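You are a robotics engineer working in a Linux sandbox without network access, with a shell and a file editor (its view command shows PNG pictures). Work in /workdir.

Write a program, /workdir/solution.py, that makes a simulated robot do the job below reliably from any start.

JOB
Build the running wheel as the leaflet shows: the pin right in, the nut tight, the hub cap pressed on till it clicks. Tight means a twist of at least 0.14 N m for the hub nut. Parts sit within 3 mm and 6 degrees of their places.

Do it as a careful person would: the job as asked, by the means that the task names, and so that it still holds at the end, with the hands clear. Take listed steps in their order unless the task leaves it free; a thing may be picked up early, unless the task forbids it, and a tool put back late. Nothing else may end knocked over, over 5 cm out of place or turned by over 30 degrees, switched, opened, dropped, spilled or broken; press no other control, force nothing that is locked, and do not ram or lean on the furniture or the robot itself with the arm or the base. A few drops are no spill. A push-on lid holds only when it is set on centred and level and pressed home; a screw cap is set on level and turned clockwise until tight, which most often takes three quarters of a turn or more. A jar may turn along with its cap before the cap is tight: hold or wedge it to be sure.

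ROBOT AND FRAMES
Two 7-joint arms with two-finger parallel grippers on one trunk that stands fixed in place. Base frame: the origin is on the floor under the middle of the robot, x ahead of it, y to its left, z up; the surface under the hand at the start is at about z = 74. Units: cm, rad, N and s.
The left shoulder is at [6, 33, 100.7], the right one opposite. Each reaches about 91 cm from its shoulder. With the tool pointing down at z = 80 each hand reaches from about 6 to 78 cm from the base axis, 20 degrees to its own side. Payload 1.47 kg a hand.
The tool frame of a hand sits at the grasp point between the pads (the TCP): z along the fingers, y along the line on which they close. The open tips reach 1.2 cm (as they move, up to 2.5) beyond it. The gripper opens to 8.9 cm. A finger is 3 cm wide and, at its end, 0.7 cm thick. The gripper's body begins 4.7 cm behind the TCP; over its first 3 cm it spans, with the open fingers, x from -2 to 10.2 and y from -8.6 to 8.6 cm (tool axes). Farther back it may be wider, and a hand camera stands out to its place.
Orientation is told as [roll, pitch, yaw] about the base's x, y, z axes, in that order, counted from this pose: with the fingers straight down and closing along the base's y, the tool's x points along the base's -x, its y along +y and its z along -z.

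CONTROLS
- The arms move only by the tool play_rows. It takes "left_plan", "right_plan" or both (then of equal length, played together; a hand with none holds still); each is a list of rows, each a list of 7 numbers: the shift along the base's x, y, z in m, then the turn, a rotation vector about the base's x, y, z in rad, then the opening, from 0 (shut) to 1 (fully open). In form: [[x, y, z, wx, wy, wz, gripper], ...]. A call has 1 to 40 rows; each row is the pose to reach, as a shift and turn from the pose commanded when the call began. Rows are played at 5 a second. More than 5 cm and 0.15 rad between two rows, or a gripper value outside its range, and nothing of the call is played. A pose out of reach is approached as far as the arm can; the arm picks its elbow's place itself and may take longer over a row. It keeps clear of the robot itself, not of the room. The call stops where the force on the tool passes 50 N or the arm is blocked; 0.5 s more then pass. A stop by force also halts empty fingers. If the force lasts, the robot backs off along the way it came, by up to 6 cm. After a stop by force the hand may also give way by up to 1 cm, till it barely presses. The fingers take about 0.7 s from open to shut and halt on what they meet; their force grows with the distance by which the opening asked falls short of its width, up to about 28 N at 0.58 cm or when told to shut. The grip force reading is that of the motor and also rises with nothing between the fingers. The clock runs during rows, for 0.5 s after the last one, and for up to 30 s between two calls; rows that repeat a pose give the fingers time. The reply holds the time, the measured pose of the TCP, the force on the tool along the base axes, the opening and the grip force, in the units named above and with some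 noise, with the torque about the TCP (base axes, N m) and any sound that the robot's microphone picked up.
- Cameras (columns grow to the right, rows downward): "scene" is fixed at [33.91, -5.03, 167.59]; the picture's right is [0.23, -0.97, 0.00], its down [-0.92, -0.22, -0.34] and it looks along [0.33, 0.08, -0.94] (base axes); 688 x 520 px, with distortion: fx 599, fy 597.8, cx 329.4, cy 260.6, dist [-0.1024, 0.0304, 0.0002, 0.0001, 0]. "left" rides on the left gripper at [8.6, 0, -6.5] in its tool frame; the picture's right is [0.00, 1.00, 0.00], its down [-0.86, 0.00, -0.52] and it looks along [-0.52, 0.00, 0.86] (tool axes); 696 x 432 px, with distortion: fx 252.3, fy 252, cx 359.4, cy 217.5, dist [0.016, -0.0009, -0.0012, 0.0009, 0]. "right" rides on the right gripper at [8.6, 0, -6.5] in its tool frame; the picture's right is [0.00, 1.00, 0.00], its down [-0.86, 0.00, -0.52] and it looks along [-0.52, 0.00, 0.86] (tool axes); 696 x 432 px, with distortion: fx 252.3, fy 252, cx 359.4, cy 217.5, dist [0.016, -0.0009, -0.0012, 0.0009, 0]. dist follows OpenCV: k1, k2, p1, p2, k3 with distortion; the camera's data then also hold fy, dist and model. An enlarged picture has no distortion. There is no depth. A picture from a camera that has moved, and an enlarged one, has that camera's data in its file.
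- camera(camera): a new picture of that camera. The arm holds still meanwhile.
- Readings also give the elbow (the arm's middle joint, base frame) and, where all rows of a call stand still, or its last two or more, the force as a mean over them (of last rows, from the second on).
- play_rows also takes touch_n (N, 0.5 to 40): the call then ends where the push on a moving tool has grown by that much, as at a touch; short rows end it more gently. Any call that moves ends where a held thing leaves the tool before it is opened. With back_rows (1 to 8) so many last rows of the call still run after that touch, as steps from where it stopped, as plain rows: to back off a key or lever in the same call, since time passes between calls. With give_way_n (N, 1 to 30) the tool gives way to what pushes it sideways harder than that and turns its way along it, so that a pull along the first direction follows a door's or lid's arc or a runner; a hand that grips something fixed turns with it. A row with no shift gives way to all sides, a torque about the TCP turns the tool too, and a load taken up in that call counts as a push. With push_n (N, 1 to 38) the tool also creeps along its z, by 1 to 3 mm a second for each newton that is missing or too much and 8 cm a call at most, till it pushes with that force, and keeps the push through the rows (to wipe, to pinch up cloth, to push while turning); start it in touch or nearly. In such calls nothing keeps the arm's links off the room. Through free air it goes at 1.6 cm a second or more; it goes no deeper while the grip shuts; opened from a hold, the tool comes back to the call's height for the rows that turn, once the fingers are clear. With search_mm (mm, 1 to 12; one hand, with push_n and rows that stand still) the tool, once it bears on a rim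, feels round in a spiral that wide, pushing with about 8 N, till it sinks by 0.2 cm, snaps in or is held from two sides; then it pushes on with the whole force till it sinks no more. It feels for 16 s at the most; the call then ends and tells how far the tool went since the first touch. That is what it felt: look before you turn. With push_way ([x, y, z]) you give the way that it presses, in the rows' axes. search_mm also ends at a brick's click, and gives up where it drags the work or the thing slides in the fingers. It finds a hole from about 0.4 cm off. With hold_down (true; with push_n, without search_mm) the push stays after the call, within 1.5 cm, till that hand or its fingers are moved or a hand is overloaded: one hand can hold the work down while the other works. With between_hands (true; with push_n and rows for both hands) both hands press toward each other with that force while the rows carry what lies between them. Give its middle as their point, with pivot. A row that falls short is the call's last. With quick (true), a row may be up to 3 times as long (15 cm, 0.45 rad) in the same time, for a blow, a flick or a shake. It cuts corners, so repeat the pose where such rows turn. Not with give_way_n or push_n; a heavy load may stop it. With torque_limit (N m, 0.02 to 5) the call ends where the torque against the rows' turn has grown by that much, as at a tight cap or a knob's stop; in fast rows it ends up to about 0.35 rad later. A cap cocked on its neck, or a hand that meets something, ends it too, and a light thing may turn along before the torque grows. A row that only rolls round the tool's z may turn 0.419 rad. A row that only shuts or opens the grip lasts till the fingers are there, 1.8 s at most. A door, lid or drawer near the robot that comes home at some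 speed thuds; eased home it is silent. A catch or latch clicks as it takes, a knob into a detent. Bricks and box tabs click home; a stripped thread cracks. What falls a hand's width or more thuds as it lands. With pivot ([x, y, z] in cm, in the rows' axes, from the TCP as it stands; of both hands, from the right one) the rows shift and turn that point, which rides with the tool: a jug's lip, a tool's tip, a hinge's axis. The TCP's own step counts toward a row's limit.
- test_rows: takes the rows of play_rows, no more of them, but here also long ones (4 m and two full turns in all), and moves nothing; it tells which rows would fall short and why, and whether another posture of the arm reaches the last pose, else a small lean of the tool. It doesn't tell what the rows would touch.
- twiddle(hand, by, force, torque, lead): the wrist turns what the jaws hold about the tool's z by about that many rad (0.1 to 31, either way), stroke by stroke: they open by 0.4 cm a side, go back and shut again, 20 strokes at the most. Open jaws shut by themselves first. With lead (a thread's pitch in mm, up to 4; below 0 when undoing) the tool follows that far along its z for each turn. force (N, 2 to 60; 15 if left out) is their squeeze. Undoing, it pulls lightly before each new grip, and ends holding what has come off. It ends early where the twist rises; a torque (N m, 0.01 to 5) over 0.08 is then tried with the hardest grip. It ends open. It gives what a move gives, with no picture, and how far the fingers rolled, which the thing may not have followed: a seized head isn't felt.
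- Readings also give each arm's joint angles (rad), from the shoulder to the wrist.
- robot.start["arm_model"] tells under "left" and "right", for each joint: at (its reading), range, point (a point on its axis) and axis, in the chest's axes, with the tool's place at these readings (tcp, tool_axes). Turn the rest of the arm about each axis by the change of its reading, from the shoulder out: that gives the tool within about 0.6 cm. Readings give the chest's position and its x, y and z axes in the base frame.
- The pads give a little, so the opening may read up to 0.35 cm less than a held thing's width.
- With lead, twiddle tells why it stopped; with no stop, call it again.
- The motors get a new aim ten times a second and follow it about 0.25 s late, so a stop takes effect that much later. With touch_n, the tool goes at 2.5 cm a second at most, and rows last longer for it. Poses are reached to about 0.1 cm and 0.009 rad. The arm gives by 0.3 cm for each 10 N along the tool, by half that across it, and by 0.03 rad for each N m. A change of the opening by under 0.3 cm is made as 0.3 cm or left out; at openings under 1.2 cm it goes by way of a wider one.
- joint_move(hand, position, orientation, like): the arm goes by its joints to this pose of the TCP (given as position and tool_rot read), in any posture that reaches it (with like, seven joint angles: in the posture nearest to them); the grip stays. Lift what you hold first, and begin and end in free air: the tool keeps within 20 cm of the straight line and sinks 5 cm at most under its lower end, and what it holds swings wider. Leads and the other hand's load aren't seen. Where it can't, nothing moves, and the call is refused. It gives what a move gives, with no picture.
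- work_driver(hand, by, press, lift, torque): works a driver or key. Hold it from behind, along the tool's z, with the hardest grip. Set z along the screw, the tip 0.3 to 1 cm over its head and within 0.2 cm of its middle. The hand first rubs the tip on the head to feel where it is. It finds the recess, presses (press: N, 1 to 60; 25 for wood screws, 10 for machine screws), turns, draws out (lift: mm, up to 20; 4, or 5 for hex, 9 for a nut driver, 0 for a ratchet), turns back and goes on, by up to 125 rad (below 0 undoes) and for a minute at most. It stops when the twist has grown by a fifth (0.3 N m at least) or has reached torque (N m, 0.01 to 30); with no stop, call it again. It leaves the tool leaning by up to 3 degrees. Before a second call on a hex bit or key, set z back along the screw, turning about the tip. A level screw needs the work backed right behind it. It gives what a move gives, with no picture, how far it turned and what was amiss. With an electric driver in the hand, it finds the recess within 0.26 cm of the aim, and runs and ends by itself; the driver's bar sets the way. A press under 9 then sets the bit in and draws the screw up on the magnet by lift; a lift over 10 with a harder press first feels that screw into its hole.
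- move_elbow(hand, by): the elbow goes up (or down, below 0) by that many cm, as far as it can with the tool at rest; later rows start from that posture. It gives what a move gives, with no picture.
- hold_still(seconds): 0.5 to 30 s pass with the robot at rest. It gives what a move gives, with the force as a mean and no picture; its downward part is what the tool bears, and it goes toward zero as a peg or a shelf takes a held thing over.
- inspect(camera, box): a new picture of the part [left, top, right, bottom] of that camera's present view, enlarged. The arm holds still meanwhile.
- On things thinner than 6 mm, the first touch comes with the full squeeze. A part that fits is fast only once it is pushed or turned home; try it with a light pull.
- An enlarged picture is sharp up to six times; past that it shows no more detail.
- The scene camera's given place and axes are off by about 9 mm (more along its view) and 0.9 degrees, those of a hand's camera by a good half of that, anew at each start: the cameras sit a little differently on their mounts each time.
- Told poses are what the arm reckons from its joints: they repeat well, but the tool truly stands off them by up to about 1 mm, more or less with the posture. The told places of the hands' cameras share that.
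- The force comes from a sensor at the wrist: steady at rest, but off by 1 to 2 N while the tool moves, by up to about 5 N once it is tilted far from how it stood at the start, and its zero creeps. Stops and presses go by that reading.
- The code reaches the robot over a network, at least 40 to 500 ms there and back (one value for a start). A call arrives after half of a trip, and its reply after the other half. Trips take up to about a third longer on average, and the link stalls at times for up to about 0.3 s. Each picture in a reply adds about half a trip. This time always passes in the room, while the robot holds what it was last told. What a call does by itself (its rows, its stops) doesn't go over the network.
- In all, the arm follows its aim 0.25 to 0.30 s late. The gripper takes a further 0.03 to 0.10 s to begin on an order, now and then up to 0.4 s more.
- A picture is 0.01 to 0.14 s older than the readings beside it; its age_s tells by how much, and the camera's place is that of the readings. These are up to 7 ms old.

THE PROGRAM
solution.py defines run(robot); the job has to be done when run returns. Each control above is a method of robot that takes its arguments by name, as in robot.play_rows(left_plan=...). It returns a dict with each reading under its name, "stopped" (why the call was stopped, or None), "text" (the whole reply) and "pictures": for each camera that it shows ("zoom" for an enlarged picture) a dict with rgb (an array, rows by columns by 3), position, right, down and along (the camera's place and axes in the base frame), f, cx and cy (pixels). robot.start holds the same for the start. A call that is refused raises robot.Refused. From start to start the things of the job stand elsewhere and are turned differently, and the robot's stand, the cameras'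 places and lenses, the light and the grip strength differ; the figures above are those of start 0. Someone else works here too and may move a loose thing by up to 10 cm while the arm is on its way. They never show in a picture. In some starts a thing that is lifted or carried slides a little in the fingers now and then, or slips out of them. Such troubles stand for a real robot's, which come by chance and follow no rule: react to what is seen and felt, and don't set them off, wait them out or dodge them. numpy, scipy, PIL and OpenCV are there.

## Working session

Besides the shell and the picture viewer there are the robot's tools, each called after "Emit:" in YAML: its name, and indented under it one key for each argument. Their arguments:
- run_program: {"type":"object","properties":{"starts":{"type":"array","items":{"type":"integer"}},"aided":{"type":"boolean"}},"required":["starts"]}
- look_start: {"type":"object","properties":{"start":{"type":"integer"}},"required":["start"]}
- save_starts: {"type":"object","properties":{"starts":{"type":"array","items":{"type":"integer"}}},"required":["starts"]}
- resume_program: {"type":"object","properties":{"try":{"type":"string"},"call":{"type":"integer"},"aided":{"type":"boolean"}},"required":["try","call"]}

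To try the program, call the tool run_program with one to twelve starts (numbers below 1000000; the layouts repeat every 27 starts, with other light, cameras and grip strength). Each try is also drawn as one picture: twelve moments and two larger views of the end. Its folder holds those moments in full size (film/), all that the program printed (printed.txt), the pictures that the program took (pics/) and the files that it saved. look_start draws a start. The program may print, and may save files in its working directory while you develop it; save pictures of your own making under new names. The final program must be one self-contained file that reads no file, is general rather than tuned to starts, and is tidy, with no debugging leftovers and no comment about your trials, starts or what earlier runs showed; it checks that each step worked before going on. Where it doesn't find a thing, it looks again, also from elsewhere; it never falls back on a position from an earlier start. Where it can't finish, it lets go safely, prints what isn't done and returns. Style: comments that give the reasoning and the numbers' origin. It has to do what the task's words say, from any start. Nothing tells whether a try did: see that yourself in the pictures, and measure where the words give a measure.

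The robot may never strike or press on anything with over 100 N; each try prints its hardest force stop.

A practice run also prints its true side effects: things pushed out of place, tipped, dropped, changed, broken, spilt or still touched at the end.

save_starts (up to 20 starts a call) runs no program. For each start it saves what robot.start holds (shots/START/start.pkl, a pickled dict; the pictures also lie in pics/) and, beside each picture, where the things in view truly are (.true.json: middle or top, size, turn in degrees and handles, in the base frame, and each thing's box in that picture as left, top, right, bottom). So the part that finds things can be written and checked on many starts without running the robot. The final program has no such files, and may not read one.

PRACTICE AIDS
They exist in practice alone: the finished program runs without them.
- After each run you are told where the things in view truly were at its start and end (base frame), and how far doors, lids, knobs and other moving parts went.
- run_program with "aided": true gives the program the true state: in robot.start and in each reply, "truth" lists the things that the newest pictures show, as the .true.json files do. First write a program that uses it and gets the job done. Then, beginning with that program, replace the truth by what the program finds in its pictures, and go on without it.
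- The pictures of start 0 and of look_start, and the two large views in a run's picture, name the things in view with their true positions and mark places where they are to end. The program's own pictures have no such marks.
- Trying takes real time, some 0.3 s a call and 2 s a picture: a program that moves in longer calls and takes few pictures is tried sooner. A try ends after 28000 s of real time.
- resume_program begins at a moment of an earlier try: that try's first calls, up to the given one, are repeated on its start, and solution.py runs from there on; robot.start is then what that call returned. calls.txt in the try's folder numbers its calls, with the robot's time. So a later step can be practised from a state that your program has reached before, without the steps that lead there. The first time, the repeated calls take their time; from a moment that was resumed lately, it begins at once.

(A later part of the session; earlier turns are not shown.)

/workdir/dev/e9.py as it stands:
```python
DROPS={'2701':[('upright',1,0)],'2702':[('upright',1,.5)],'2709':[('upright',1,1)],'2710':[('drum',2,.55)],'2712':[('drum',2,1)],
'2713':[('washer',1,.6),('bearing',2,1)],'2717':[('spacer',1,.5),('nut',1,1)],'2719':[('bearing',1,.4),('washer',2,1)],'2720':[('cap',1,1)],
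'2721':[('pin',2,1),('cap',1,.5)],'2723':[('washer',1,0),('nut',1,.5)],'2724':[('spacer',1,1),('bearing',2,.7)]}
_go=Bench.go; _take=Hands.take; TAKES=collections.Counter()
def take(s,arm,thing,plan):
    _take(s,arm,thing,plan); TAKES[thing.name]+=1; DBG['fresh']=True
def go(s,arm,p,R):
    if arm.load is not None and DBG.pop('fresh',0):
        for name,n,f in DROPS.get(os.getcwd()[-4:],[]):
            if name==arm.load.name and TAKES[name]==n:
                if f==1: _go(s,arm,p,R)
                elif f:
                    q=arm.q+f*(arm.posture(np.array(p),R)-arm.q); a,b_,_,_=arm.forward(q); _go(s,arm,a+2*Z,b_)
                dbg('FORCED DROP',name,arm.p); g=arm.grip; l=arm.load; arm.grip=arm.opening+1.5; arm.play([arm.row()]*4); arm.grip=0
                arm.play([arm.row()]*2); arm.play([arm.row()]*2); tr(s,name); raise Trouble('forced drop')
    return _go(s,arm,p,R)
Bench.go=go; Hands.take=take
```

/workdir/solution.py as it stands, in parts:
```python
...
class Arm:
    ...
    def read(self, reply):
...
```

```bash
cd /workdir && python3 build.py dev/e5.py dev/e9.py && python3 -c "import ast;ast.parse(open('solution.py').read());print('ok')" && python3 -c "
import importlib.util as u
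s=u.spec_from_file_location('s','solution.py');m=u.module_from_spec(s);s.loader.exec_module(m);print(m.run)" && cat src/60_run.py && cat dev/dbg.py dev/e5.py
```

```text
ok
<function run at 0x7f99cbd58c20>


# ---------------------------------------------------------------- the job

def leaflet(b):
    """The leaflet's steps: what is to be done, how its part gets there, and how it is brought home and checked."""
    rings = [("the %s on the axle" % shape.name, functools.partial(b.slide_on, shape), b.push_home)
             for shape in (WASHER, SPACER, BEARING, DRUM, BEARING, WASHER)]
    return [("the upright in the foot", b.raise_upright, lambda: None), ("the pin right in", b.insert_pin, b.push_pin),
            *rings, ("the nut tight", b.start_nut, b.tighten), ("the hub cap clicked on", b.set_cap, b.press_cap)]


def attempt(b, step):
    """Try a step up to ten times. If it fails twice running, part and stand are found and gripped anew."""
    for count in range(10):
        try:
            return step()
        except (Trouble, b.robot.Refused) as trouble:
            dbg('TROUBLE', trouble)  #DBG
            reason = str(trouble)
        with contextlib.suppress(Trouble, b.robot.Refused):
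            b.recover()
            if count % 2 and b.right.load is not None:
                b.set_down(b.right)
                b.let_go()
    raise Trouble(reason)


def run(robot):
    robot = Counted(robot)  #DBG
    b = Builder(robot)
    work(b)  #DBG
def work(b, first=0):  #DBG
    steps = leaflet(b)

    def next_step():
        _, bring, finish = steps[0]
        if len(b.joined) + len(steps) < 12:     # the wheel has eleven parts, and this one is not on yet
            bring()
        finish()

    try:
        del steps[:first]  #DBG
        if not first:  #DBG
          attempt(b, b.survey)  #DBG2
        while steps:
            attempt(b, next_step)
            del steps[0]
            save(b, 's%d' % (10 - len(steps)))  #DBG
            if len(steps) == DBG.get('stop'): break  #DBG
    except Trouble as trouble:
        print("Stopped: %s. Not done: %s." % (trouble, "; ".join(step[0] for step in steps)))
    finally:
        for action in b.recover, lambda: b.right.load and b.set_down(b.right), lambda: b.park(b.right), b.let_go:
            with contextlib.suppress(Trouble, b.robot.Refused):
                action()


# ---- dev hooks
import pickle, os, sys, time, traceback, warnings
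warnings.filterwarnings('ignore')
np.set_printoptions(precision=2, suppress=True, linewidth=200)
DBG=dict(n=0,on=True,truth=None,calls=0,log=None,views=[])
def dbg(*a):
    s=' '.join(('%.2f'%x if isinstance(x,float) else str(x)) for x in a)
    if DBG.get('echo'): print(s)
    else:
        with open('log.txt','a') as f: f.write('[%s] %s\n'%(DBG.get('rob') and DBG['rob'].n,s))
def dbg_reply(arm,r):
    if r.get('truth'): DBG['truth']=r['truth']
    if DBG.get('rob') is None: return
    t=[l for l in r['text'].split('\n') if not l.startswith(('left_','right_','chest','time','left joints','right joints','stops so'))]; L=' Lp%s LF%s'%(np.array(r['left_position']),np.array(r['left_wrist_force'])) if arm.side=='right' else ''
    with open('moves.txt','a') as f: f.write('[%d] %.1f %s p%s z%s y%s op %.2f F%s T%s q%s el%s %s\n'%(DBG['rob'].n,r['time'],arm.side[0],arm.p,arm.R[:,2],arm.R[:,1],arm.opening,arm.force,np.array(r[arm.side+'_torque']),arm.q,r[arm.side+'_elbow'],L+' | '.join(t)))
def dbg_view(arm,v):
    if DBG.get('rob') is None: return
    v.n=DBG['rob'].n
    pickle.dump(dict(side=arm.side,p=arm.p,R=arm.R,op=arm.opening,C=v.C,Rc=v.R,f=v.f,c=v.c,dist=v.dist,screens=[(t.name,t.p,t.R) for t in v.screens]),open('v%03d.pkl'%v.n,'wb'))
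def dbg_draw(parts,gamma=.7):
    ims={}
    for view,image,E in parts:
        if view not in ims: ims[view]=np.ascontiguousarray((255*np.clip(view.rgb[...,::-1]/255,0,1)**gamma).astype(np.uint8))
        for u in view.pixel(E[:,0]): cv2.circle(ims[view],tuple(np.round(np.clip(u,-9999,9999)*8).astype(int)),9,(255,0,255),-1,cv2.LINE_AA,3)
    return ims
def dbg_fit(views,edges,pose,share):
    parts=[(v,None,edges(v,*pose)) for v in views]
    DBG['last']=parts
    if DBG.get('rob') is None: return
    for v,im in dbg_draw(parts).items():
        n=getattr(v,'n',0)
        if share>=DBG.setdefault('best',{}).get(n,-1):
            DBG['best'][n]=share
            cv2.putText(im,'%d %.2f'%(n,share),(5,22),0,.7,(0,255,255),2); cv2.imwrite('f%03d.jpg'%n,im)
class Counted:
    def __init__(s,robot,n=0): s._r=robot; s.n=n; s.start=robot.start; s.Refused=robot.Refused; DBG['rob']=s
    def __getattr__(s,k):
        f=getattr(s._r,k)
        def g(**kw):
            t0=time.time(); r=f(**kw); s.n+=1; DBG['dt']=(t0-DBG.get('t',t0),time.time()-t0); DBG['t']=time.time(); open('wall.txt','a').write('%d %s %.1f %.1f %s %s\n'%(s.n,k,*DBG['dt'],r.get('time'),time.strftime('%H:%M:%S')))
            if r.get('truth'): DBG['truth']=r['truth']
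            return r
        return g
def truth(name): return [t for t in DBG['truth'] if t['name']==name]
def load_view(d,n):
    import glob
    m=pickle.load(open('%s/v%03d.pkl'%(d,n),'rb')); k=sorted(glob.glob(d+'/v*.pkl'),key=lambda s:int(s.split('/v')[-1][:-4])); ps=sorted(glob.glob(d+'/pics/*_zoom.png'),key=lambda s:int(s.split('/')[-1].split('_')[0])); f=ps[k.index('%s/v%03d.pkl'%(d,n))-len(k)]
    v=View(dict(rgb=cv2.imread(f)[...,::-1],f=m['f'][0],fy=m['f'][1],cx=m['c'][0],cy=m['c'][1],dist=m['dist']),m['C'],m['Rc']); v.m=m; v.n=n
    sh={t.name:t for t in [WASHER,SPACER,BEARING,NUT,CAP,PIN,DRUM,UPRIGHT]}; sh['fingers']=Thing('fingers',hand_shape(round(10*m['op']))[0].solids[:4])
    v.screens=[sh[k].at(p,R) for k,p,R in m.get('screens',[('fingers',m['p'],m['R'])])]
    return v
def dbg_mask(name,mask): DBG['mask']=mask
def true_pose_err(th):
    T=[t for t in (DBG['truth'] or []) if th.name in t['name'].split()[-1]]
    if not T: return ''
    c={'pin':(0,0,-3.1),'foot':(-4,0,1.2),'upright':(-3.2,0,7.3),'drum':(0,0,3.1)}.get(th.name,(0,0,0)); c=th.point(*c)
    t=min(T,key=lambda t:norm(c-t['centre'])); return 'err %s (true tilt %s yaw %s)'%(c-t['centre'],t.get('tilt'),t.get('yaw'))
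def dbg_found(what,th,share):
    a=th.R[:,2]; dbg(what,th.name,th.p,'tilt %.1f yaw %.1f'%(angle(a,Z),np.degrees(np.arctan2(*((a if angle(a,Z)>10 else th.R[:,0])[1::-1])))),'share',share,true_pose_err(th))
def dbg_things(ts): dbg('survey',' '.join('%s(%.0f,%.0f)'%(t.name,*t.p[:2]) for t in ts))
def dbg_load(arm,seen,share,n):
    a=seen.within(arm.p,arm.R); dbg('load',a.name,a.p,'moved',a.p-arm.load.p,'turned',np.degrees(rotvec(a.R@arm.load.R.T)),'share',share,'op',arm.opening,'n',n)
def tr(b,*names):
    r=b.robot.camera(camera='scene')
    for t in r['truth']:
        if any(n in t['name'] for n in names): dbg('   T',t['name'],t.get('centre'),t.get('yaw'),t.get('tilt'))
def save(b,name):
    st={k:v for k,v in b.__dict__.items() if k not in('robot','right','left')}
    def enc(o):
        if isinstance(o,Thing): return ('T',o.name,o.p,o.R)
        if isinstance(o,(list,tuple)): return [enc(x) for x in o]
        return o
    pickle.dump(dict(n=b.robot.n,st={k:enc(v) for k,v in st.items()},arms={a.side:{k:enc(v) for k,v in a.__dict__.items() if k in('camera_at','camera_axes','grip','load','clicks','elbow_limit')} for a in (b.left,b.right)},start={k:b.robot.start[k] for k in('arm_model','pictures','chest axes','chest position')}),open(name+'.pkl','wb')); dbg('SAVED',name)
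def restore(robot,path):
    S=pickle.load(open(path,'rb')); shapes={t.name:t for t in [WASHER,SPACER,BEARING,NUT,CAP,PIN,DRUM,UPRIGHT,FOOT,STAND,TABLE,BOARD,FIXTURES]+KEEP_OUT}
    def dec(o):
        if isinstance(o,tuple) and o[0]=='T': return shapes[o[1]].at(o[2],o[3])
        if isinstance(o,list): return [dec(x) for x in o]
        return o
    robot.start.update(S['start']); b=Builder(Counted(robot,S['n']))
    b.__dict__.update({k:dec(v) for k,v in S['st'].items()}); b.fixed[0]=TABLE
    for a in (b.left,b.right): a.__dict__.update({k:dec(v) for k,v in S['arms'][a.side].items()})
    return b
def trr(b,*names):
    r=b.robot.camera(camera='right'); b.right.read(r) if 'right_position' in r else None
    dbg('   T',' ; '.join('%s %s %s %s'%(t['name'].split()[-1],t.get('centre'),t.get('yaw'),t.get('tilt')) for t in r['truth'] if any(n in t['name'] for n in names) and t['centre'][2]>80))
_trr=trr
def trr(b,*names):
    if DBG['truth']: _trr(b,*names)
def nut_test(b):
    if not any(os.getcwd().endswith(s) for s in DBG.get('nut',())): return
    arm=b.right; tq=lambda r:float(np.array(r['right_torque'])@arm.R[:,2]); t0=tq(arm.read(b.robot.hold_still(seconds=.5)))
    arm.jaws(0,3); o=[tq(arm.read(b.robot.hold_still(seconds=.5)))-t0]
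    for k in range(22): o.append(tq(arm.play([arm.row(spin=-0.012*arm.R[:,2])]*3))-t0)
    dbg('NUTTEST',np.array(o)); arm.jaws(3.8,3)
    r=arm.read(b.robot.twiddle(hand="right", by=31, force=15, torque=0.2, lead=1.25)); arm.grip=arm.opening; dbg('again',r['stopped'])
```

```bash
cd /workdir && cat src/50_build.py
```

```text
# ---------------------------------------------------------------- the leaflet's steps

ON_AXLE = turn(Y, -90)                      # axes of a round part on the axle, in the stand's frame
# The left hand's pose on the upright: set back so that the drum clears it, and leaning a little for reach.
STEADY_AT, STEADY_AXES = np.array([FACE + 2.0, 0, 15.1]), leaning(0, 4)
PIN_AXES = leaning(-90, -26)                # the right hand's, beside the socket
ASTRIDE = 1.2       # an opening that passes the 0.8 cm axle and bears on the narrowest ring
ROUND = [(1, 0), (-1, 0), (0, 1), (0, -1), (1, 1), (-1, -1), (1, -1), (-1, 1)]


class Builder(Hands):
    foot = None     # as it was seen together with the pin
    idle = 0.0      # what the right wrist reads along the axle with nothing touched; it is off by up to 5 N there

    def aim(self, place, nominal):
        """The right tool's pose, near the axes `nominal`, that brings its load to the pose `place`."""
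        load = self.right.load
        R = swing(nominal @ load.R[:, 2], place.R[:, 2]) @ nominal
        return place.p - R @ load.p, R

    def draw_back(self, way, step=2):
        self.right.shift(self.stand.R @ np.array(way, float), step)

    def fetch(self, shape):
        """Get a part into the right hand, held as it has to be fitted. One that lies on its side, out of reach
        or hemmed in is first moved to a free spot."""
        for _ in range(6):
            if self.right.load is not None:
                return
            thing = self.find(shape)
            plan = self.plan_grip(self.right, thing, fitting_grips(thing))
            if plan and self.stand and not self.holding:
                self.steady()
                plan = self.plan_grip(self.right, thing, fitting_grips(thing))
            if plan:
                self.take(self.right, thing, plan)
            else:
                self.relocate(thing)
        raise Trouble("the %s could not be brought into a pose to grip" % shape.name)

    # Steps 1 and 2.

    def sight_socket(self, foot):
        """With the upright hovering over the socket, the left camera sees both at once, so that its own
        errors drop out of the way from one to the other."""
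        arm = self.right
        views = [self.peer(self.left, foot.point(0, 2.5, SOCKET_TOP + 0.8), 9, 28,
                           [leaning(yaw, lean) for yaw in yaws for lean in (60, 70)], foot)
                 for yaws in ((-90, -82), (-60, -68))]
        self.park(self.left)
        moved = []
        for thing, side, sweep in (arm.held(), 1.8, [1, 0.4, 1.2]), (foot, SOCKET_SIDE, [0.8, 0.8, 0.4]):
            expected = HOLE.at([0, side, PIN_HEIGHT], turn(X, -90)).carried(thing.p, thing.R)
            hole, share = expected.fit(views, [0.6, 0.4, 0.4, 0, 0, 0], sweep=sweep, reaches=(6, 4, 3))
            dbg('hole', thing.name, hole.p, hole.p - expected.p, share)  #DBG
            if share < SURE:
                raise Trouble("the %s was not seen where it should be" % thing.name)
            moved.append(thing.at(thing.p + hole.p - expected.p))
        arm.load = moved[0].within(arm.p, arm.R)
        return self.update(foot, moved[1])

    def within_reach(self, foot):
        """Whether the left hand can hold the upright there, and the right one work beside the socket."""
        poses = [(self.left, STEADY_AT + 2.5 * Z, STEADY_AXES),
                 (self.right, (0, -13, 12.5), PIN_AXES), (self.right, (0, -6, 4), PIN_AXES)]
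        return all(arm.posture(foot.point(*place), foot.R @ R) is not None for arm, place, R in poses)

    def raise_upright(self):
        arm = self.right
        if arm.load is None:
            # What lies close behind the foot would be hard to get at once the upright stands.
            for thing in self.lying("spacer") + self.lying("nut") + self.lying("cap"):
                if any(foot.distance(thing.p) < 6 and thing.p[0] > foot.p[0] for foot in self.lying("foot")):
                    self.relocate(self.find(thing))
        foot = self.find(FOOT, self.left)
        self.fetch(UPRIGHT)
        self.use(arm)
        R = foot.R @ arm.load.R.T
        self.go(arm, foot.point(0, 0, SOCKET_TOP + 5) - R @ arm.load.p, R)
        self.check_load(arm)
        R = foot.R @ arm.load.R.T
        arm.move(foot.point(0, 0, SOCKET_TOP + 1.5) - R @ arm.load.p, R, step=1.5, rest=2, touch_n=6)
        foot = self.sight_socket(foot)
        R = foot.R @ arm.load.R.T
        # The upright's chamfers forgive about a millimetre; a miss lands on the socket's rim and is tried aside.
        for x, y in [(0, 0)] + ROUND:
            p = foot.point(0.13 * x, 0.13 * y, 0) - R @ arm.load.p
            arm.settle(p + (SOCKET_TOP + 0.5) * Z, R, step=0.5)
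            arm.shift(-(SOCKET_TOP + 0.7) * Z, 0.3, touch_n=8)
            dbg('socket', x, y, arm.p - p, arm.force)  #DBG
            if arm.p[2] - p[2] < 0.5:
                break
            arm.move(p + (SOCKET_TOP + 1.2) * Z, R, step=0.5)
        else:
            raise Trouble("the upright did not go into the socket")
        # The foot is loose. Where a hand would not reach its work there, the stand is slid a little nearer.
        slides = (distance * turn(Z, yaw) @ X for distance in range(9) for yaw in (180, 160, 200, 140, 220))
        slide = next((way for way in slides if self.within_reach(foot.at(foot.p + way))), np.zeros(3))
        if slide.any():
            arm.shift(0.25 * Z)
            arm.shift(slide + 0.7 * unit(slide), 0.4, touch_n=15)
        dbg('slid', slide)  #DBG
        self.update(foot)
        self.stand, self.joined = foot.at(arm.held().p * [1, 1, 0] + foot.p[2] * Z), [FOOT, UPRIGHT]
        arm.load = None
        arm.jaws(6, 3)
        self.draw_back([-12, 0, 1])

    # The left hand keeps the loose stand from sliding and tipping while parts are pushed on.

    def level_foot(self):
        """The upright has a degree of play in its socket; the foot's 1 cm plate lies flat on the board."""
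        return FOOT.at(self.stand.p * [1, 1, 0] + (TABLE_Z + BOARD_TOP + 1) * Z, turn(Z, heading(self.stand.R[:, 0])))

    def find_stand(self):
        """Foot and upright from above, on the left hand's way to them. If they have been moved, from higher up."""
        def fit(view, sweep, yaws):
            foot = self.level_foot()
            fits = [STAND.at(foot.p, turn(Z, yaw) @ foot.R).fit([view], [1, 1, 0.03, 0.3, 0.3, 4], self.built()[2:],
                                                               sweep=[sweep, sweep, 0], reaches=(16, 9, 5, 3)) for yaw in yaws]
            stand, share = max(fits, key=lambda fit: fit[0].merit([view], fit[1]))
            dbg_found('steady', UPRIGHT.at(stand.p, stand.R), share)  #DBG
            if share > FAIR:
                self.stand = stand
            return share > FAIR

        for lean in 20, 35, 5:
            self.go(self.left, self.stand.point(*STEADY_AT) + [-3, 1, 7], self.stand.R @ STEADY_AXES)
            if fit(self.left.zoom(self.stand.point(-1, 0, 9), 15), 2, (0, -6, 6)):
                return
            fit(self.look(self.left, self.stand.point(-3, 0, 6), 32, 36, lean), 11, range(-30, 31, 10))
        raise Trouble("the stand was not found")

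    def steady(self, force=6):
        """Pressed down hard, the foot would stick while the top gives, and the stand would tip; 6 N let it follow."""
        arm, fresh = self.left, not self.holding
        if fresh:
            self.park(self.right)
            if arm.load is not None:
                self.set_down(arm)
            arm.jaws(6)
            self.find_stand()
            p, R = self.stand.point(*STEADY_AT), self.stand.R @ STEADY_AXES
            arm.move(p + 2.5 * Z, R)
            arm.settle(p, R, 0.06, step=1, touch_n=10)
            arm.jaws(0, 2)
            self.stand, self.holding = self.stand, force
            if abs(arm.opening - 3.5) > 0.35:
                self.let_go()
                raise Trouble("the left hand did not get hold of the upright")
        if fresh or self.holding != force:
            self.holding = force
            arm.play([arm.row()] * 8, push_n=force, push_way=[0, 0, -1], hold_down=True)
            dbg('held', arm.force)  #DBG
        if fresh:
            self.sight_stand()

    def sight_stand(self):
        """Foot and upright, from two sides with the right camera; this gives the axle's direction."""
        arm, views = self.right, []
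        for offset in (-16, -9, 1), (-17, 2, -2):
            self.go(arm, self.stand.point(*offset) + (AXLE_HEIGHT + 1) * Z, self.stand.R @ LEVEL)
            views.append(arm.zoom(self.stand.point(-3, 0, 10), 13))
        others = [self.left.hand()] + self.built()[:1] + self.built()[2:]
        stand, share = UPRIGHT.at(self.stand.p, self.stand.R).fit(views, [1, 1, 0.2, 1, 2, 3], others, sweep=[1, 1, 0])
        dbg_found('stand', stand, share); dbg('   ', np.degrees(rotvec(stand.R)))  #DBG
        if share > SURE:
            self.stand = stand
        if arm.load is None:
            self.feel_tip()
            self.fingers_to(AXLE_TIP - 7, 4.5)
            self.sight_tip()
            self.draw_back([-7, 0, 0])

    # Step 3.

    def insert_pin(self):
        arm = self.right
        self.fetch(PIN)
        self.steady(15)         # the pin is pushed low down, where only the foot's friction holds against it
        foot = self.level_foot()
        home = PIN.at([0, -SOCKET_SIDE - 1, PIN_HEIGHT], turn(X, 90))

        def pose(out):
            """The tool's pose with the pin that far from home."""
            return self.aim(home.at(home.p - out * Y).carried(foot.p, foot.R), foot.R @ PIN_AXES)

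        # The hole is seen once over the pin's head, and once beside its tip.
        self.go(arm, pose(8.5)[0] + 8.5 * Z, pose(8.5)[1])
        views = [arm.zoom(foot.point(0, -SOCKET_SIDE, PIN_HEIGHT), 5)]
        for attempt, rise in enumerate((0, 0, 0.25, -0.25)):      # the pin's pitch is what is seen least well
            arm.move(pose(7.6)[0] - 0.2 * Z, pose(7.6)[1], step=1.5, touch_n=8)
            views.append(arm.zoom(foot.point(0, -SOCKET_SIDE - 3, PIN_HEIGHT), 7))
            self.check_load(arm, views[-1])
            expected = HOLE.at([0, -SOCKET_SIDE, PIN_HEIGHT], turn(X, 90)).carried(foot.p, foot.R)
            hole, share = expected.fit(views[-1 if attempt else 0:], [0.5, 0.1 if attempt else 0.4, 0.2, 0, 0, 0],
                                       sweep=[0.8, 0.5 * (not attempt), 0.4], reaches=(6, 4, 3))
            dbg('hole', hole.p, hole.p - expected.p, share)  #DBG
            if share < THERE:
                raise Trouble("the pin's hole was not seen")
            foot = foot.at(foot.p + hole.p - expected.p)
            arm.settle(pose(6.6)[0] + rise * Z, pose(6.6)[1], step=0.5)
            arm.shift(6.0 * foot.R[:, 1], 0.3, touch_n=6)
            out = (home.carried(foot.p, foot.R).p - arm.held().p) @ foot.R[:, 1]
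            dbg('pin out', out, arm.force)  #DBG
            if out < 1.4:
                break
        else:
            arm.move(*pose(9), step=0.5)
            raise Trouble("the pin did not go into its hole")
        self.joined.append(home)
        self.foot, arm.load = foot, None
        arm.jaws(2.8, 2)

    def push_pin(self):
        """The fingers stood out past the pin's head, so the last bit is pushed with their shut tips."""
        arm, foot, home = self.right, self.foot, self.joined[2]
        R, inward = foot.R @ PIN_AXES, foot.R[:, 1]
        touching = foot.point(0, -SOCKET_SIDE - 2, PIN_HEIGHT + 0.2) - R @ [-1.45, 0, fingertips(0)]
        if norm(arm.p - touching) > 5:
            self.go(arm, touching - 3 * inward + 6 * Z, R)
        arm.move(touching - 2 * inward, R, step=1)
        arm.jaws(0, 2)
        for force in 10, 18, 26:
            arm.shift(((touching - arm.p) @ inward + 0.05 * force) * inward, 0.2, touch_n=force)
            out = (touching - arm.p) @ inward
            dbg('pin pushed', out, arm.force)  #DBG
            if out < 0.3:
                break
        arm.shift(-3 * inward + Z, 1)
        arm.jaws(5)
        _, share = home.carried(foot.p, foot.R).fit([arm.zoom(foot.point(*home.p), 6)], [0.1, 1, 0.03, 0, 0, 0],
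                                                    [foot], axes=foot.R, sweep=[0, 1.5, 0])
        dbg('pin seen', share)  #DBG
        arm.shift(-3 * inward + 8 * Z)
        if share < THERE:
            self.joined.pop()
            raise Trouble("the pin is not in its hole")
        if out > 0.3:
            raise Trouble("the pin stands %.0f mm out" % (10 * out))

    # Steps 4 to 11.

    def seat(self, shape):
        """Where a part belongs on the axle, in the stand's frame: against the parts that are on it already."""
        x = FACE - sum(np.ptp(BORE[part.name]) for part in self.joined[3:])
        return shape.at([x + BORE[shape.name][0], 0, AXLE_HEIGHT], ON_AXLE)

    def on_axle(self, x):
        """The right tool's pose with the mouth of its load's bore, or else its fingertips, at x on the axle."""
        arm = self.right
        if arm.load is None:
            return self.stand.point(x - fingertips(arm.opening), 0, AXLE_HEIGHT), self.stand.R @ LEVEL
        place = arm.load.at([x + BORE[arm.load.name][0], 0, AXLE_HEIGHT], ON_AXLE)
        return self.aim(place.carried(self.stand.p, self.stand.R), self.stand.R @ LEVEL)

    def reached(self):
        """The x to which that point has come."""
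        return (self.right.p - self.on_axle(0)[0]) @ self.stand.R[:, 0]

    def advance(self, x, force, step=0.2):
        """Along the axle to x, or till the push has grown to that force. Returns how far short it ended."""
        self.right.shift((x - self.reached()) * self.stand.R[:, 0], step, touch_n=force)
        dbg('advance', x, force, 'short', x - self.reached(), self.right.force)  #DBG
        return x - self.reached()

    def sight_tip(self):
        """The axle's tip is seen nearly end on, and then together with the load, so that what error there is
        in the camera's place is the same for both."""
        arm, views = self.right, []
        p, R = self.on_axle(AXLE_TIP - 7)
        self.go(arm, p - 3 * Z, R)
        views.append(arm.zoom(self.stand.point(AXLE_TIP + 0.5, 0, AXLE_HEIGHT), 5))
        gap = 1.0 + (0 if arm.load is None else 1.15 * arm.load.solids[0].radii[0])        # the camera looks past its rim
        arm.move(*self.on_axle(AXLE_TIP - gap), step=2)
        views.append(arm.zoom(self.stand.point(AXLE_TIP - gap / 2 - 0.2, 0, AXLE_HEIGHT), 5))
        if arm.load is not None:
            self.check_load(arm, views[1])
        end, share = AXLE_END.at(self.stand.p, self.stand.R).fit(views, [0.2, 0.3, 0.3, 0, 0, 0], self.built()[3:],
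                                                                 sweep=[0, 0.2, 0.2], reaches=(8, 5, 3))
        dbg('tip', end.p - self.stand.p, share, end.point(AXLE_TIP, 0, AXLE_HEIGHT))  #DBG
        if share < THERE:
            raise Trouble("the axle's tip was not seen")
        self.stand = self.stand.at(end.p)

    def feel_tip(self):
        """Touch the axle's tip with the shut fingers: that tells its x, which pictures from ahead hardly do."""
        self.fingers_to(AXLE_TIP - 1, 0)
        error = 1.3 - self.advance(AXLE_TIP + 1.3, 3)
        self.stand = self.stand.at(self.stand.point(error, 0, 0))

    def fingers_to(self, x, opening, **options):
        """Bring the empty right hand's fingertips straight back to x on the axle, and set their opening there."""
        arm = self.right
        if norm(across(arm.p - self.on_axle(x)[0], self.stand.R[:, 0])) > 2:
            self.go(arm, *self.on_axle(AXLE_TIP - 7))
        elif self.reached() > x + 0.1:
            self.draw_back([x - self.reached(), 0, 0], 1)
        if abs(arm.grip - opening) > 0.01:
            arm.jaws(opening, 2)
        if not arm.settle(*self.on_axle(x), within=0.08, tries=2, step=1.5, **options)["stopped"] and x < AXLE_TIP:
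            self.idle = arm.force @ self.stand.R[:, 0]

    def gauge(self):
        """How far the last part stands short of its seat, felt with the fingertips astride the axle.
        A part that slides freely is pushed home by it."""
        self.feel_tip()
        self.fingers_to(AXLE_TIP - 0.6, ASTRIDE)
        return self.advance(self.back() + 0.7, 5) - 0.7

    def back(self):
        """The x of the last part's outer face, when it is seated; on the drum, that of the hub's rim."""
        seat = self.joined[-1]
        return seat.p[0] - (1.6 if seat.name == "drum" else BORE[seat.name][1])

    def push(self):
        """The force with which the right hand pushes along the axle; below zero it pulls."""
        return self.idle - self.right.force @ self.stand.R[:, 0]

    def press(self, angles, force):
        """Push along the axle, and meanwhile roll the right hand about it through these angles. The wrist is
        near the clockwise end of its range here, so none of them may lead further that way than LEVEL."""
        arm, along, push_n = self.right, self.stand.R[:, 0], float(np.clip(force - self.idle, 1, 38))
        if arm.load is None:
            return arm.play([arm.row(spin=roll * arm.R[:, 2]) for roll in angles], push_n=push_n)
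        return arm.play([arm.row(spin=roll * along) for roll in angles], push_n=push_n,
                        push_way=along.tolist(), pivot=(arm.held().p - arm.p).tolist())

    def wring(self, goal, force):
        """Push on to x = goal while twisting to and fro. A bearing grips the axle with some 25 N, about all
        that the pads hold; when it turns, most of that friction lies round the axle, and less moves it along."""
        arm = self.right
        stroke = -(np.r_[1:4, 2:-1:-1] * 0.4 if arm.load is None else np.r_[1:7, 5:-1:-1] * 0.14)
        for _ in range(8):
            before = self.reached()
            stopped = self.press([*stroke, *stroke, 0], force)["stopped"]
            dbg('wring', force, before - AXLE_TIP, self.reached() - AXLE_TIP, 'goal', goal - AXLE_TIP, arm.force, arm.opening, self.left.p, stopped); trr(self,'bearing','drum','washer')  #DBG
            if stopped or self.reached() > goal or self.reached() < before + 0.12:
                break

    def enter(self, shape, depth):
        """Fetch a part and bring it at least that far onto the axle. If it meets the tip, feel round for the bore."""
        arm = self.right
        self.fetch(shape)
        self.steady()
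        if shape is DRUM:       # it hides the tip, which was sighted when the left hand took hold
            self.go(arm, *self.on_axle(AXLE_TIP - 4))
            self.check_load(arm)
        else:
            self.sight_tip()
        arm.settle(*self.on_axle(AXLE_TIP - 0.5), step=0.5)
        self.idle = arm.force @ self.stand.R[:, 0]
        save(self, 's_%s%d' % (shape.name, len(self.joined)))  #DBG
        self.advance(AXLE_TIP + depth + 0.5, 4)
        remedies = [lambda: arm.play([arm.row()] * 2, push_n=max(8 - self.idle, 3), search_mm=4,
                                     push_way=self.stand.R[:, 0].tolist())]
        if shape is BEARING:
            remedies = [lambda: self.wring(AXLE_TIP + depth, 15), *remedies, lambda: self.wring(AXLE_TIP + depth, 21)]
        for remedy in remedies:
            if self.reached() < AXLE_TIP + depth and arm.opening > 0.2:
                remedy()
                dbg('remedy', self.reached() - AXLE_TIP, arm.force)  #DBG
        if self.reached() < AXLE_TIP + depth or arm.opening < 0.2:
            self.draw_back([AXLE_TIP - 1.5 - self.reached(), 0, 0], 0.5)
            raise Trouble("the %s did not go on the axle" % shape.name)

    def release(self):
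        """Let go of the part on the axle, easing off the push first so that the arm does not spring forward."""
        arm = self.right
        if self.push() > 4:
            self.draw_back([-0.05 * self.push(), 0, 0])       # both arms together give 0.05 cm for each newton
        self.joined.append(self.seat(arm.load))
        arm.load = None
        arm.jaws(arm.opening + 0.9, 2)

    def slide_on(self, shape):
        goal = self.seat(shape).p[0] - BORE[shape.name][0]
        self.enter(shape, 1.1)
        # The fingers stand out ahead of a small part, so they carry it to a centimetre from its seat.
        if shape is DRUM:
            self.advance(goal + 0.5, 10, 0.3)
        elif shape is BEARING:
            for force in 17, 22:
                if self.reached() < goal - 1.4:
                    self.wring(goal - 1.4, force)
        elif self.reached() < goal - 1.2:
            self.advance(goal - 0.9, 10, 0.4)
        self.release()

    def push_home(self):
        for force in 17, 22, 27, None:
            short = self.gauge()
            dbg('home', self.joined[-1].name, short, self.left.p); trr(self,'bearing','drum','washer','spacer')  #DBG
            if short < 0.2 or force is None:
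                break
            self.wring(self.back() + 0.02 * force, force)       # the pads give that much
        self.draw_back([AXLE_TIP - 8 - self.reached(), 0, 0], 1.5)
        if short > 0.45:        # less than that the nut draws up
            raise Trouble("the %s stands %.0f mm short of its seat" % (self.joined[-1].name, 10 * short))

    def start_nut(self):
        """The nut slides freely up to the thread. There it is turned back, then on, without letting go;
        a light pull tells whether it has taken."""
        arm, goal = self.right, self.seat(NUT).p[0] - BORE["nut"][0]
        self.enter(NUT, 0.45)
        turns = np.arange(1, 33) * 0.14
        for force in 5, 9:
            self.advance(goal + 0.5, 3, 0.15)
            self.press(-turns, 3)
            dbg('back', self.reached() - AXLE_TIP, arm.force); trr(self,'nut','washer')  #DBG
            self.press([*turns, turns[-1]], force)
            dbg('on', self.reached() - AXLE_TIP, arm.force); trr(self,'nut','washer')  #DBG
            arm.shift(-(0.05 * force + 0.45) * self.stand.R[:, 0], 0.15, rest=3)
            dbg('pull', self.reached() - AXLE_TIP, self.push()); trr(self,'nut','washer')  #DBG
            if self.push() < -3:
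                arm.shift(0.45 * self.stand.R[:, 0])
                return self.release()
        self.draw_back([AXLE_TIP - 1.5 - self.reached(), 0, 0], 0.5)
        raise Trouble("the nut did not take the thread")

    def tighten(self):
        """Run the nut up its thread of 1.25 mm pitch to 0.2 N m, well over the 0.14 asked for."""
        arm = self.right
        short = self.gauge()
        dbg('nut short', short)  #DBG
        self.fingers_to(self.back() - short - 0.5, 3.8)
        self.fingers_to(self.back() - short + 1.0, 3.8, touch_n=8)
        for _ in range(8):
            reply = arm.read(self.robot.twiddle(hand="right", by=31, force=15, torque=0.2, lead=1.25))
            dbg('twiddle', self.reached() - AXLE_TIP, arm.opening, reply['stopped']); trr(self,'nut','washer')  #DBG
            if reply["stopped"] or self.reached() > self.back() + 1.6:
                break
        arm.grip = arm.opening
        nut_test(self)  #DBG
        short = self.gauge()
        dbg('nut home', short)  #DBG
        self.draw_back([AXLE_TIP - 8 - self.reached(), 0, 0], 1.5)
        if "torque asked for" not in str(reply["stopped"]) or short > 0.3:
            raise Trouble("the nut is not tight")

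    def set_cap(self):
        """Push the cap on as hard as the pads allow."""
        arm = self.right
        arm.clicks = 0
        self.enter(CAP, 0.4)
        for force in 12, 18, 24:
            if not arm.clicks:
                self.press([0] * 6, force)
                dbg('cap', force, self.reached() - AXLE_TIP, arm.force, self.left.p, self.left.force, arm.clicks); trr(self,'nut','cap','upright')  #DBG
        self.release()

    def press_cap(self):
        """If it has not clicked yet, press on its nose with the shut fingers."""
        arm = self.right
        if not arm.clicks:
            self.fingers_to(self.back() - 1.2, 0)
            dbg('nose', self.advance(self.back() + 0.7, 4) - 0.7)  #DBG
        for force in 18, 24, 28, 32, 35, 38:
            if not arm.clicks:
                self.press([0] * 7, force)
                dbg('press', force, self.reached() - self.back(), arm.force, self.left.p, self.left.force, arm.clicks); trr(self,'nut','cap','upright')  #DBG
        self.draw_back([-2, 0, 0], 0.4)
        self.draw_back([-7, 0, 0])
        if not arm.clicks:
            raise Trouble("the cap did not click")
```

```bash
cd /workdir && cat src/40_handle.py
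```

```text
# ---------------------------------------------------------------- picking up and putting down

# A grip: what it costs, the tool's axes, the point between the pads, how far the fingertips reach past
# that point, and the width there.
Grip = collections.namedtuple("Grip", "cost R point depth width")

LEANS = np.arange(-25, 51)      # the camera and the hand's box allow these near the table
UPWARD = np.array([leaning(0, lean)[2] for lean in LEANS])      # which way is up at each, in the tool frame


def off_centre(yaw):
    """The cost of a heading: nothing where the wrist is in the middle of its range."""
    return abs((yaw + 160) % 360 - 180) / 10


def squared(load):
    """A load, in the tool frame, once the pads have centred it and turned it square to themselves."""
    if abs(load.R[1, 2]) > 0.7:     # the upright, held by its axle
        return load
    square = frame(Y, load.R[:, 2] * [1, 0, 1])
    return load.at(load.p * [1, 0, 1], square @ turn(Z, 180 * (load.R[1, 1] < 0)))


def fitting_grips(thing):
    """Grips from which a part can go straight to its place."""
    if thing.name == "upright":
        # 3 cm below the axle, leaning 10 degrees so that the hand's body clears the axle's tip.
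        if angle(thing.R[:, 0], -Z) < 50:
            yield Grip(0, thing.R @ turn(Y, -10) @ LEVEL, thing.point(0, 0, 9.4), 0.15, 3.6)
    elif thing.name == "pin":
        # By the head, leaning back over it: at the socket the hand then keeps clear of upright and left hand.
        axis = thing.R[:, 2]
        level = frame(np.cross(axis, Z), -across(Z, axis))
        for lean, along, depth in itertools.product((26, 22), (0.3, 0, -0.3), (0.4, 0.25, 0.1, 0)):
            yield Grip(26 - lean - 10 * along - 40 * depth, level @ turn(Y, -lean),
                       thing.p - along * axis, depth, 1.6)
    elif angle(thing.R[:, 2], Z) < (100 if thing.name == "drum" else 30):
        # Along the axis, as deep as may be, but short of the face that a nut, cap or drum is to seat with.
        height, width, deepest = {"washer": (0, 2.57, 0.5), "spacer": (0, 1.59, 0.5), "bearing": (0, 2.18, 0.6),
                                  "nut": (0, 2.9, 0.5), "cap": (0, 1.78, 0.4), "drum": (1, 3.34, 0.45)}[thing.name]
        # Parts that slide on with no force may be held a little askew, which adds to the arm's reach.
        leans = (0, 5, 9) if thing.name in ("washer", "spacer") else (0,)
        for yaw, lean, depth in itertools.product(range(-180, 180, 10), leans, np.arange(deepest, 0.05, -0.13)):
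            yield Grip(off_centre(yaw) + 3 * lean + 60 * (deepest - depth),
                       frame(-turn(Z, yaw) @ Y, -thing.R[:, 2]) @ turn(Y, lean), thing.point(0, 0, height), depth, width)


def moving_grips(thing):
    """Grips good enough to move a part to a better place, standing it up on the way if need be."""
    if thing.name in ("drum", "upright"):
        yield from fitting_grips(thing)
        if thing.name == "upright" and abs(thing.R[2, 1]) > 0.8:    # on its side: by the axle, to turn that up
            for way, lean, x, depth in itertools.product((1, -1), range(-25, 51, 5), (-3.2, -4), (0.5, 0.35, 0.2)):
                R = leaning(heading(way * thing.R[:, 0]), lean)
                tilt = np.degrees(np.arccos(np.max(UPWARD @ -R.T @ thing.R[:, 0])))
                yield Grip(tilt + 5 / depth, R, thing.point(x, 0, AXLE_HEIGHT), depth, 0.8)
        return
    if thing.name == "pin":
        axis = thing.R[:, 2]
        for side, along, lean in itertools.product((1, -1), (2.8, 3.6, 4.4, 5.2, 0), (0, 15)):
            for depth in (0.3, 0.2) if along else (0.5, 0.3):
                yaw = heading(side * axis)
                yield Grip(off_centre(yaw) + lean + 3 * abs(along - 2) - 40 * depth, leaning(yaw, lean),
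                           thing.p - along * axis, depth, 0.6 if along else 1.6)
        return
    top, tube = thing.R[:, 2], thing.solids[0]
    if 30 < angle(top, Z) < 150:    # on its side, it has to be held past its middle
        yaws, point, depths, needed = (heading(top), heading(-top)), thing.p, (0.55, 0.42, 0.3, 0.2, 0.12), 8
    else:
        point = thing.point(0, 0, tube.heights[int(top[2] > 0)])
        yaws, depths, needed = range(-180, 180, 20), (1, 0.75, 0.55, 0.4, 0.27), 16
    for yaw, lean in itertools.product(yaws, range(-35, 51, 5) if angle(top, Z) > 7 else range(-27, 55, 9)):
        R = leaning(yaw, lean)
        # A leaning finger reaches deeper if the part is held nearer to its lower corner.
        for aside, depth in itertools.product((0, 0.35, 0.7, 1.05)[:4 if lean else 1], depths):
            # Of a tilted part, the lower side of the rim is the one that has to come between the pads.
            middle = point + np.sign(lean) * aside * R[:, 0] - tube.radii[0] * abs(top @ R[:, 1]) * Z
            doubt = max(righting(thing.within(middle + depth * R[:, 2], R))[1], 28)
            yield Grip(off_centre(yaw) + 0.3 * abs(lean) + doubt ** 2 / 12 + 8 * aside + needed / depth,
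                       R, middle, depth, 2 * tube.radii[0])


def righting(part):
    """The lean at which to let go of a round part, told from the fingertips, and the doubt that it will then
    stand. Up to a tilt of about 45 degrees it rocks onto its base, unless the finger's lower corner holds
    it so high that it bounces."""
    cosine, tube = np.clip(UPWARD @ part.R[:, 2], -1, 1), part.solids[0]
    fall = (1.45 * np.abs(UPWARD[:, 0]) + UPWARD @ part.p
            - tube.radii[0] * np.sqrt(1 - cosine ** 2) + tube.heights[0] * np.abs(cosine))
    tilt = np.degrees(np.arccos(cosine))
    doubt = tilt + np.maximum(fall, 0) * np.where(tilt < 60, 60, 15)
    return LEANS[np.argmin(doubt)], doubt.min()


class Hands(Bench):
    def plan_grip(self, arm, thing, grips):
        """The cheapest grip that is free and in reach, as the tool's pose, the opening to come in with and
        the part's width; or None. Close quarters cost extra, since they leave less room for error."""
        obstacles = [other for other in self.obstacles(arm, thing) if other.distance(thing.p) < 30]
        options = [(grip.cost + extra, k, grip, gap, margin) for k, grip in enumerate(grips)
                   for extra, gap, margin in ((0, 1.4, 0.35), (25, 0.7, 0.12))]
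        reached = {}

        def free(points):
            for k, other in enumerate(obstacles):
                if other.distance(points).min() < 0.06:
                    obstacles.insert(0, obstacles.pop(k))       # it is likely to block the next grip as well
                    return False
            return True

        @functools.cache
        def widened(width, gap, margin):
            skin = np.concatenate([arm.skin(width), arm.skin(width + gap)])
            return skin + margin * np.sign(skin) * [1, 1, 0]

        for _, _, grip, gap, margin in sorted(options):
            p = grip.point + (grip.depth - fingertips(grip.width)) * grip.R[:, 2]
            key, back, skin = grip.R.round(3).tobytes(), 7 * grip.R[:, 2], widened(grip.width, gap, margin) @ grip.R.T
            if sum(norm(p - place) < 1 and norm(rotvec(grip.R @ R.T)) < 0.2 for place, R in self.missed) > 1:
                continue        # what has failed twice is not tried a third time
            if reached.get(key, True) and all(free(p - k * back + skin) for k in (0, 0.2, 0.5)):
                reached[key] = all(arm.posture(place, grip.R) is not None for place in (p, p - back))
                if reached[key]:
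                    dbg('grip', thing.name, 'z', grip.R[:, 2], 'y', grip.R[:, 1], 'depth', grip.depth, 'gap', gap)  #DBG
                    return p, grip.R, grip.width + gap, grip.width
        return None

    def take(self, arm, thing, plan):
        """Grip a thing and lift it. It is looked at once more from just above: that takes out the arm's own
        error in this posture, and shows whether it still lies there."""
        p, R, opening, width = plan
        self.use(arm)
        arm.jaws(opening)
        self.go(arm, p - 7 * R[:, 2], R)
        middle, size, _ = close_up(thing)
        view = arm.zoom(middle, 0.8 * size)
        seen, share = thing.fit([view], [0.4, 0.4, 0.02, 0, 0, 1.5], self.neighbours(thing), sweep=[0.5, 0.5, 0])
        dbg_found('above', seen, share)  #DBG
        if share < FAIR:
            raise Trouble("the %s is not where it was" % thing.name)
        change = seen.R @ thing.R.T
        p, R = seen.p + change @ (p - thing.p), change @ R
        self.update(thing, seen)
        self.missed.append((p, R))      # till it has proved good
        arm.move(p - 3.5 * R[:, 2], R)
        if arm.settle(p, R, 0.06, step=1, touch_n=8)["stopped"] and norm(arm.p - p) > 0.25:
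            arm.move(p - 7 * R[:, 2], R)
            raise Trouble("the fingers met something on the way to the %s" % thing.name)
        if thing.name == "washer" and clearance(p + 0.25 * R[:, 2] + arm.skin(width) @ R.T, self.obstacles(arm, seen)) < 0:
            arm.shift(0.45 * R[:, 2], 0.1, touch_n=2.5)     # lying flat, it needs the fingertips right down on the table
        arm.jaws(0, 2)
        if not -0.45 < arm.opening - width < 0.2:
            if arm.opening > 0.2:       # shut fingers may stand on top of it, and they reach out as they open
                arm.jaws(opening)
            arm.move(p - 7 * R[:, 2], R)
            raise Trouble("the fingers did not close on the %s" % thing.name)
        self.update(seen)
        arm.load = squared(seen.within(arm.p, arm.R))
        arm.shift(1.5 * Z, 0.5)
        arm.shift(6.5 * Z, 2)
        self.check_load(arm)
        self.missed.pop()

    def check_load(self, arm, view=None):
        """See how the load sits in the fingers now. The pads fix it across them, but it may have slid along
        them or turned about the line between them. One picture hardly tells how far away it is, so a slide
        is taken to be either downhill or along the fingers."""
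        held, pads = arm.held(), arm.p + (fingertips(arm.opening) - 0.5) * arm.R[:, 2]
        # Where to aim, the picture's size, the longest slide looked for, and the slack at right angles to it.
        middle, size, longest, aside = {"upright": ((-2, 0, 7), 17, 5, 0.2), "pin": ((0, 0, -3), 9, 1.4, 0.1),
                                        "drum": ((0, 0, 1.6), 20, 1, 0.03)}.get(held.name, ((0, 0, 0), 4.5, 1.2, 0.02))
        view, fits = view or arm.zoom(held.point(*middle), size), []
        if arm.opening < 0.2:
            self.lost(arm)
        ways = [arm.R[:, 2]] * (angle(arm.R[:, 2], -Z) > 20) + [-Z]
        for tilt, way, slide in [(0, -Z, 0)] + list(itertools.product((0, 4, -4, 9, -9, 16, -16), ways, [longest / 2 + 0.4])):
            axes = frame(arm.R[:, 1], across(way, arm.R[:, 1]))
            start = held.within(pads, np.eye(3)).carried(pads + max(slide - 0.8, 0) * axes[:, 2], turn(arm.R[:, 1], tilt))
            seen, share = start.fit([view], [aside, 0.03, 0.1 + slide, 0.3, 4, 0.3], about=pads, axes=axes,
                                    sweep=[0, 0, slide] if slide else None)
            # Unmoved is likelier, and a small part's tilt shows too little to be believed lightly.
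            share += 0.05 * (not slide) - 0.05 / size * angle(seen.R[:, 2], held.R[:, 2])
            fits.append((seen.merit([view], share), share, seen))
            _, share, seen = max(fits, key=lambda fit: fit[0])
            if share > 0.8 and way[2] == -1:
                break
        dbg_load(arm, seen, share, len(fits))  #DBG
        if share < SURE:
            self.set_down(arm)
            raise Trouble("the %s sat badly in the fingers" % held.name)
        arm.load = seen.within(arm.p, arm.R)

    def lost(self, arm):
        """What has left the fingers is looked for first below them."""
        thing, arm.load = arm.held(), None
        place = close_up(thing)[0] * [1, 1, 0] + (TABLE_Z + PATCH[thing.name][2]) * Z
        self.things.insert(0, rough_pose(thing, place, unit(across(thing.R[:, 2], Z) + 1e-3 * X)))
        raise Trouble("the %s slipped out of the fingers" % thing.name)

    def free_spots(self, arm, radius):
        """Bare places on the table between the robot and the board, nearest to the right hand's work first."""
        edge = self.board.point(-14.5, 0, 0)
        spots = [np.array([edge[0] - radius - gap, edge[1] + y, TABLE_Z])
                 for y in ((3, 6, 9, 12) if radius > 9 else (-14, -19, -9, -24, -4, 3)) for gap in (0.6, 3, 6)]
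        return [spot for spot in spots
                if clearance(spot + Tube(radius + 0.3, (0.1, 4)).skin(0.5), self.things + self.fixed[1:] + self.built()) > 0]

    def set_down(self, arm):
        """Put the load down on a free spot: a round part as near upright as the hand can turn it, the pin level."""
        load = arm.load
        if load.name == "pin":
            lean = LEANS[np.argmin(np.abs(UPWARD @ load.R[:, 2] - 0.07))]      # its head is the thicker end
        elif load.name == "upright":
            lean = LEANS[np.argmin(UPWARD @ load.R[:, 0])]
        else:
            lean = righting(load.at(load.p - fingertips(arm.opening) * Z))[0]
        for spot, yaw in itertools.product(self.free_spots(arm, {"drum": 9.5, "upright": 8, "pin": 7.5}.get(load.name, 5)),
                                           (0, 40, -40, 90, -90, 140, -140, 180)):
            R = leaning(yaw, lean)
            skin = arm.skin() @ R.T
            p = spot - R @ close_up(load)[0] * [1, 1, 0] - Z * (skin[:, 2].min() - 0.05)
            if (clearance(p + skin, self.obstacles(arm, TABLE)) > (0.3 if load.name == "drum" else 0.8)
                    and all(arm.posture(p + rise * Z, R) is not None for rise in (0, 7))):
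                try:
                    self.go(arm, p + 7 * Z, R)
                except NoWay:
                    continue
                arm.move(p + 1.2 * Z, R)
                arm.move(p, R, step=0.25, touch_n=4)
                self.things.insert(0, arm.held())
                arm.load = None
                arm.jaws(arm.opening + 1.2, 4)
                arm.shift(7 * Z, 2)
                return
        raise Trouble("there is no free spot for the %s" % load.name)

    def relocate(self, thing):
        grips = list(moving_grips(thing))
        first = self.nearer(thing.p)
        for arm in first, first, self.left if first is self.right else self.right:
            self.use(arm)
            plan = self.plan_grip(arm, thing, grips)
            if plan:
                self.take(arm, thing, plan)
                return self.set_down(arm)
            self.let_go()
        self.nudge(first, thing)

    def nudge(self, arm, thing):
        """Shove a thing that no grip can get at 3 cm into the open and, by choice, nearer: with the flat of the
        shut fingers, or with their edge as they lean over it."""
        self.use(arm)
        obstacles = [other for other in self.obstacles(arm, thing) if other.distance(thing.p) < 30]
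        middle = thing.point(0, 0, {"upright": 12, "drum": 3.1}.get(thing.name, 0))
        radius = 1.8 if thing.name == "upright" else thing.solids[0].radii[0]
        around, skin = circle(radius + 2, -0.4)[:, 0], arm.skin(0)
        beyond = (middle - arm.points[0]) * [1, 1, 0]
        beyond *= max(0, 1 - 60 / norm(beyond))       # the hand stands straight up to 60 cm from the shoulder

        def crowding(way):
            places = middle + np.array([1, 2, 3])[:, None, None] * way + around
            return sum(np.count_nonzero(other.distance(places) < 0) for other in obstacles) + 3 * beyond @ way

        ways = sorted((turn(Z, yaw) @ X for yaw in range(0, 360, 15)), key=crowding)
        for way, lean, side, rise in itertools.product(ways, (0, 25, 45, 58), (90, -90, 180), (-0.3, 0, 0.3)):
            R = leaning(heading(way) + side, lean)
            toe = R @ [-1.45 * (lean > 0), 0, fingertips(0)]        # the fingers' lowest point
            starts = (middle - gap * way + rise * Z - toe for gap in radius + np.arange(0.2, 4, 0.2))
            p = next((p for p in starts if thing.distance(p + skin @ R.T).min() > 0.3), None)
            if p is None:
                continue
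            path = [p + 2.2 * Z - 5 * R[:, 2], p + 2.2 * Z, p, p + 1.7 * way, p + 3.4 * way, p + 3 * way + 2.2 * Z]
            if (all(clearance(place + skin @ R.T, obstacles) > 0.1 for place in path)
                    and all(arm.posture(place, R) is not None for place in path[::2])):
                dbg('nudge', thing.name, way, lean, side, rise)  #DBG
                arm.jaws(0)
                self.go(arm, path[0], R)
                arm.move(path[1], R)
                if not arm.settle(p, R, 0.06, step=0.5, touch_n=5)["stopped"]:
                    arm.shift(3.4 * way, 0.2, touch_n=8)
                    self.update(thing, thing.at(thing.p + 3 * way))
                arm.shift(2.2 * Z - 0.4 * way, 1)
                arm.shift(-5 * R[:, 2], 2)
                arm.jaws(4)
                return
        raise Trouble("neither hand can get at the %s" % thing.name)

    def recover(self):
        """After a failed step: note what has left the fingers, and draw the hands back into free air."""
        for arm in [self.right] + [self.left] * (not self.holding):
            if arm.load is not None and arm.opening < 0.2:
                with contextlib.suppress(Trouble):
                    self.lost(arm)
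            if arm.load is None and arm.opening < 0.2 or clearance(arm.p + arm.skin() @ arm.R.T, self.obstacles(arm)) < 2:
                arm.shift(-7 * arm.R[:, 2] if arm.load is None or arm.R[2, 2] > -0.3 else 6 * Z, 1, touch_n=15)
            if arm.load is None and arm.opening < 0.2:
                arm.jaws(4)
        if self.left.load is not None:
            self.set_down(self.left)
```

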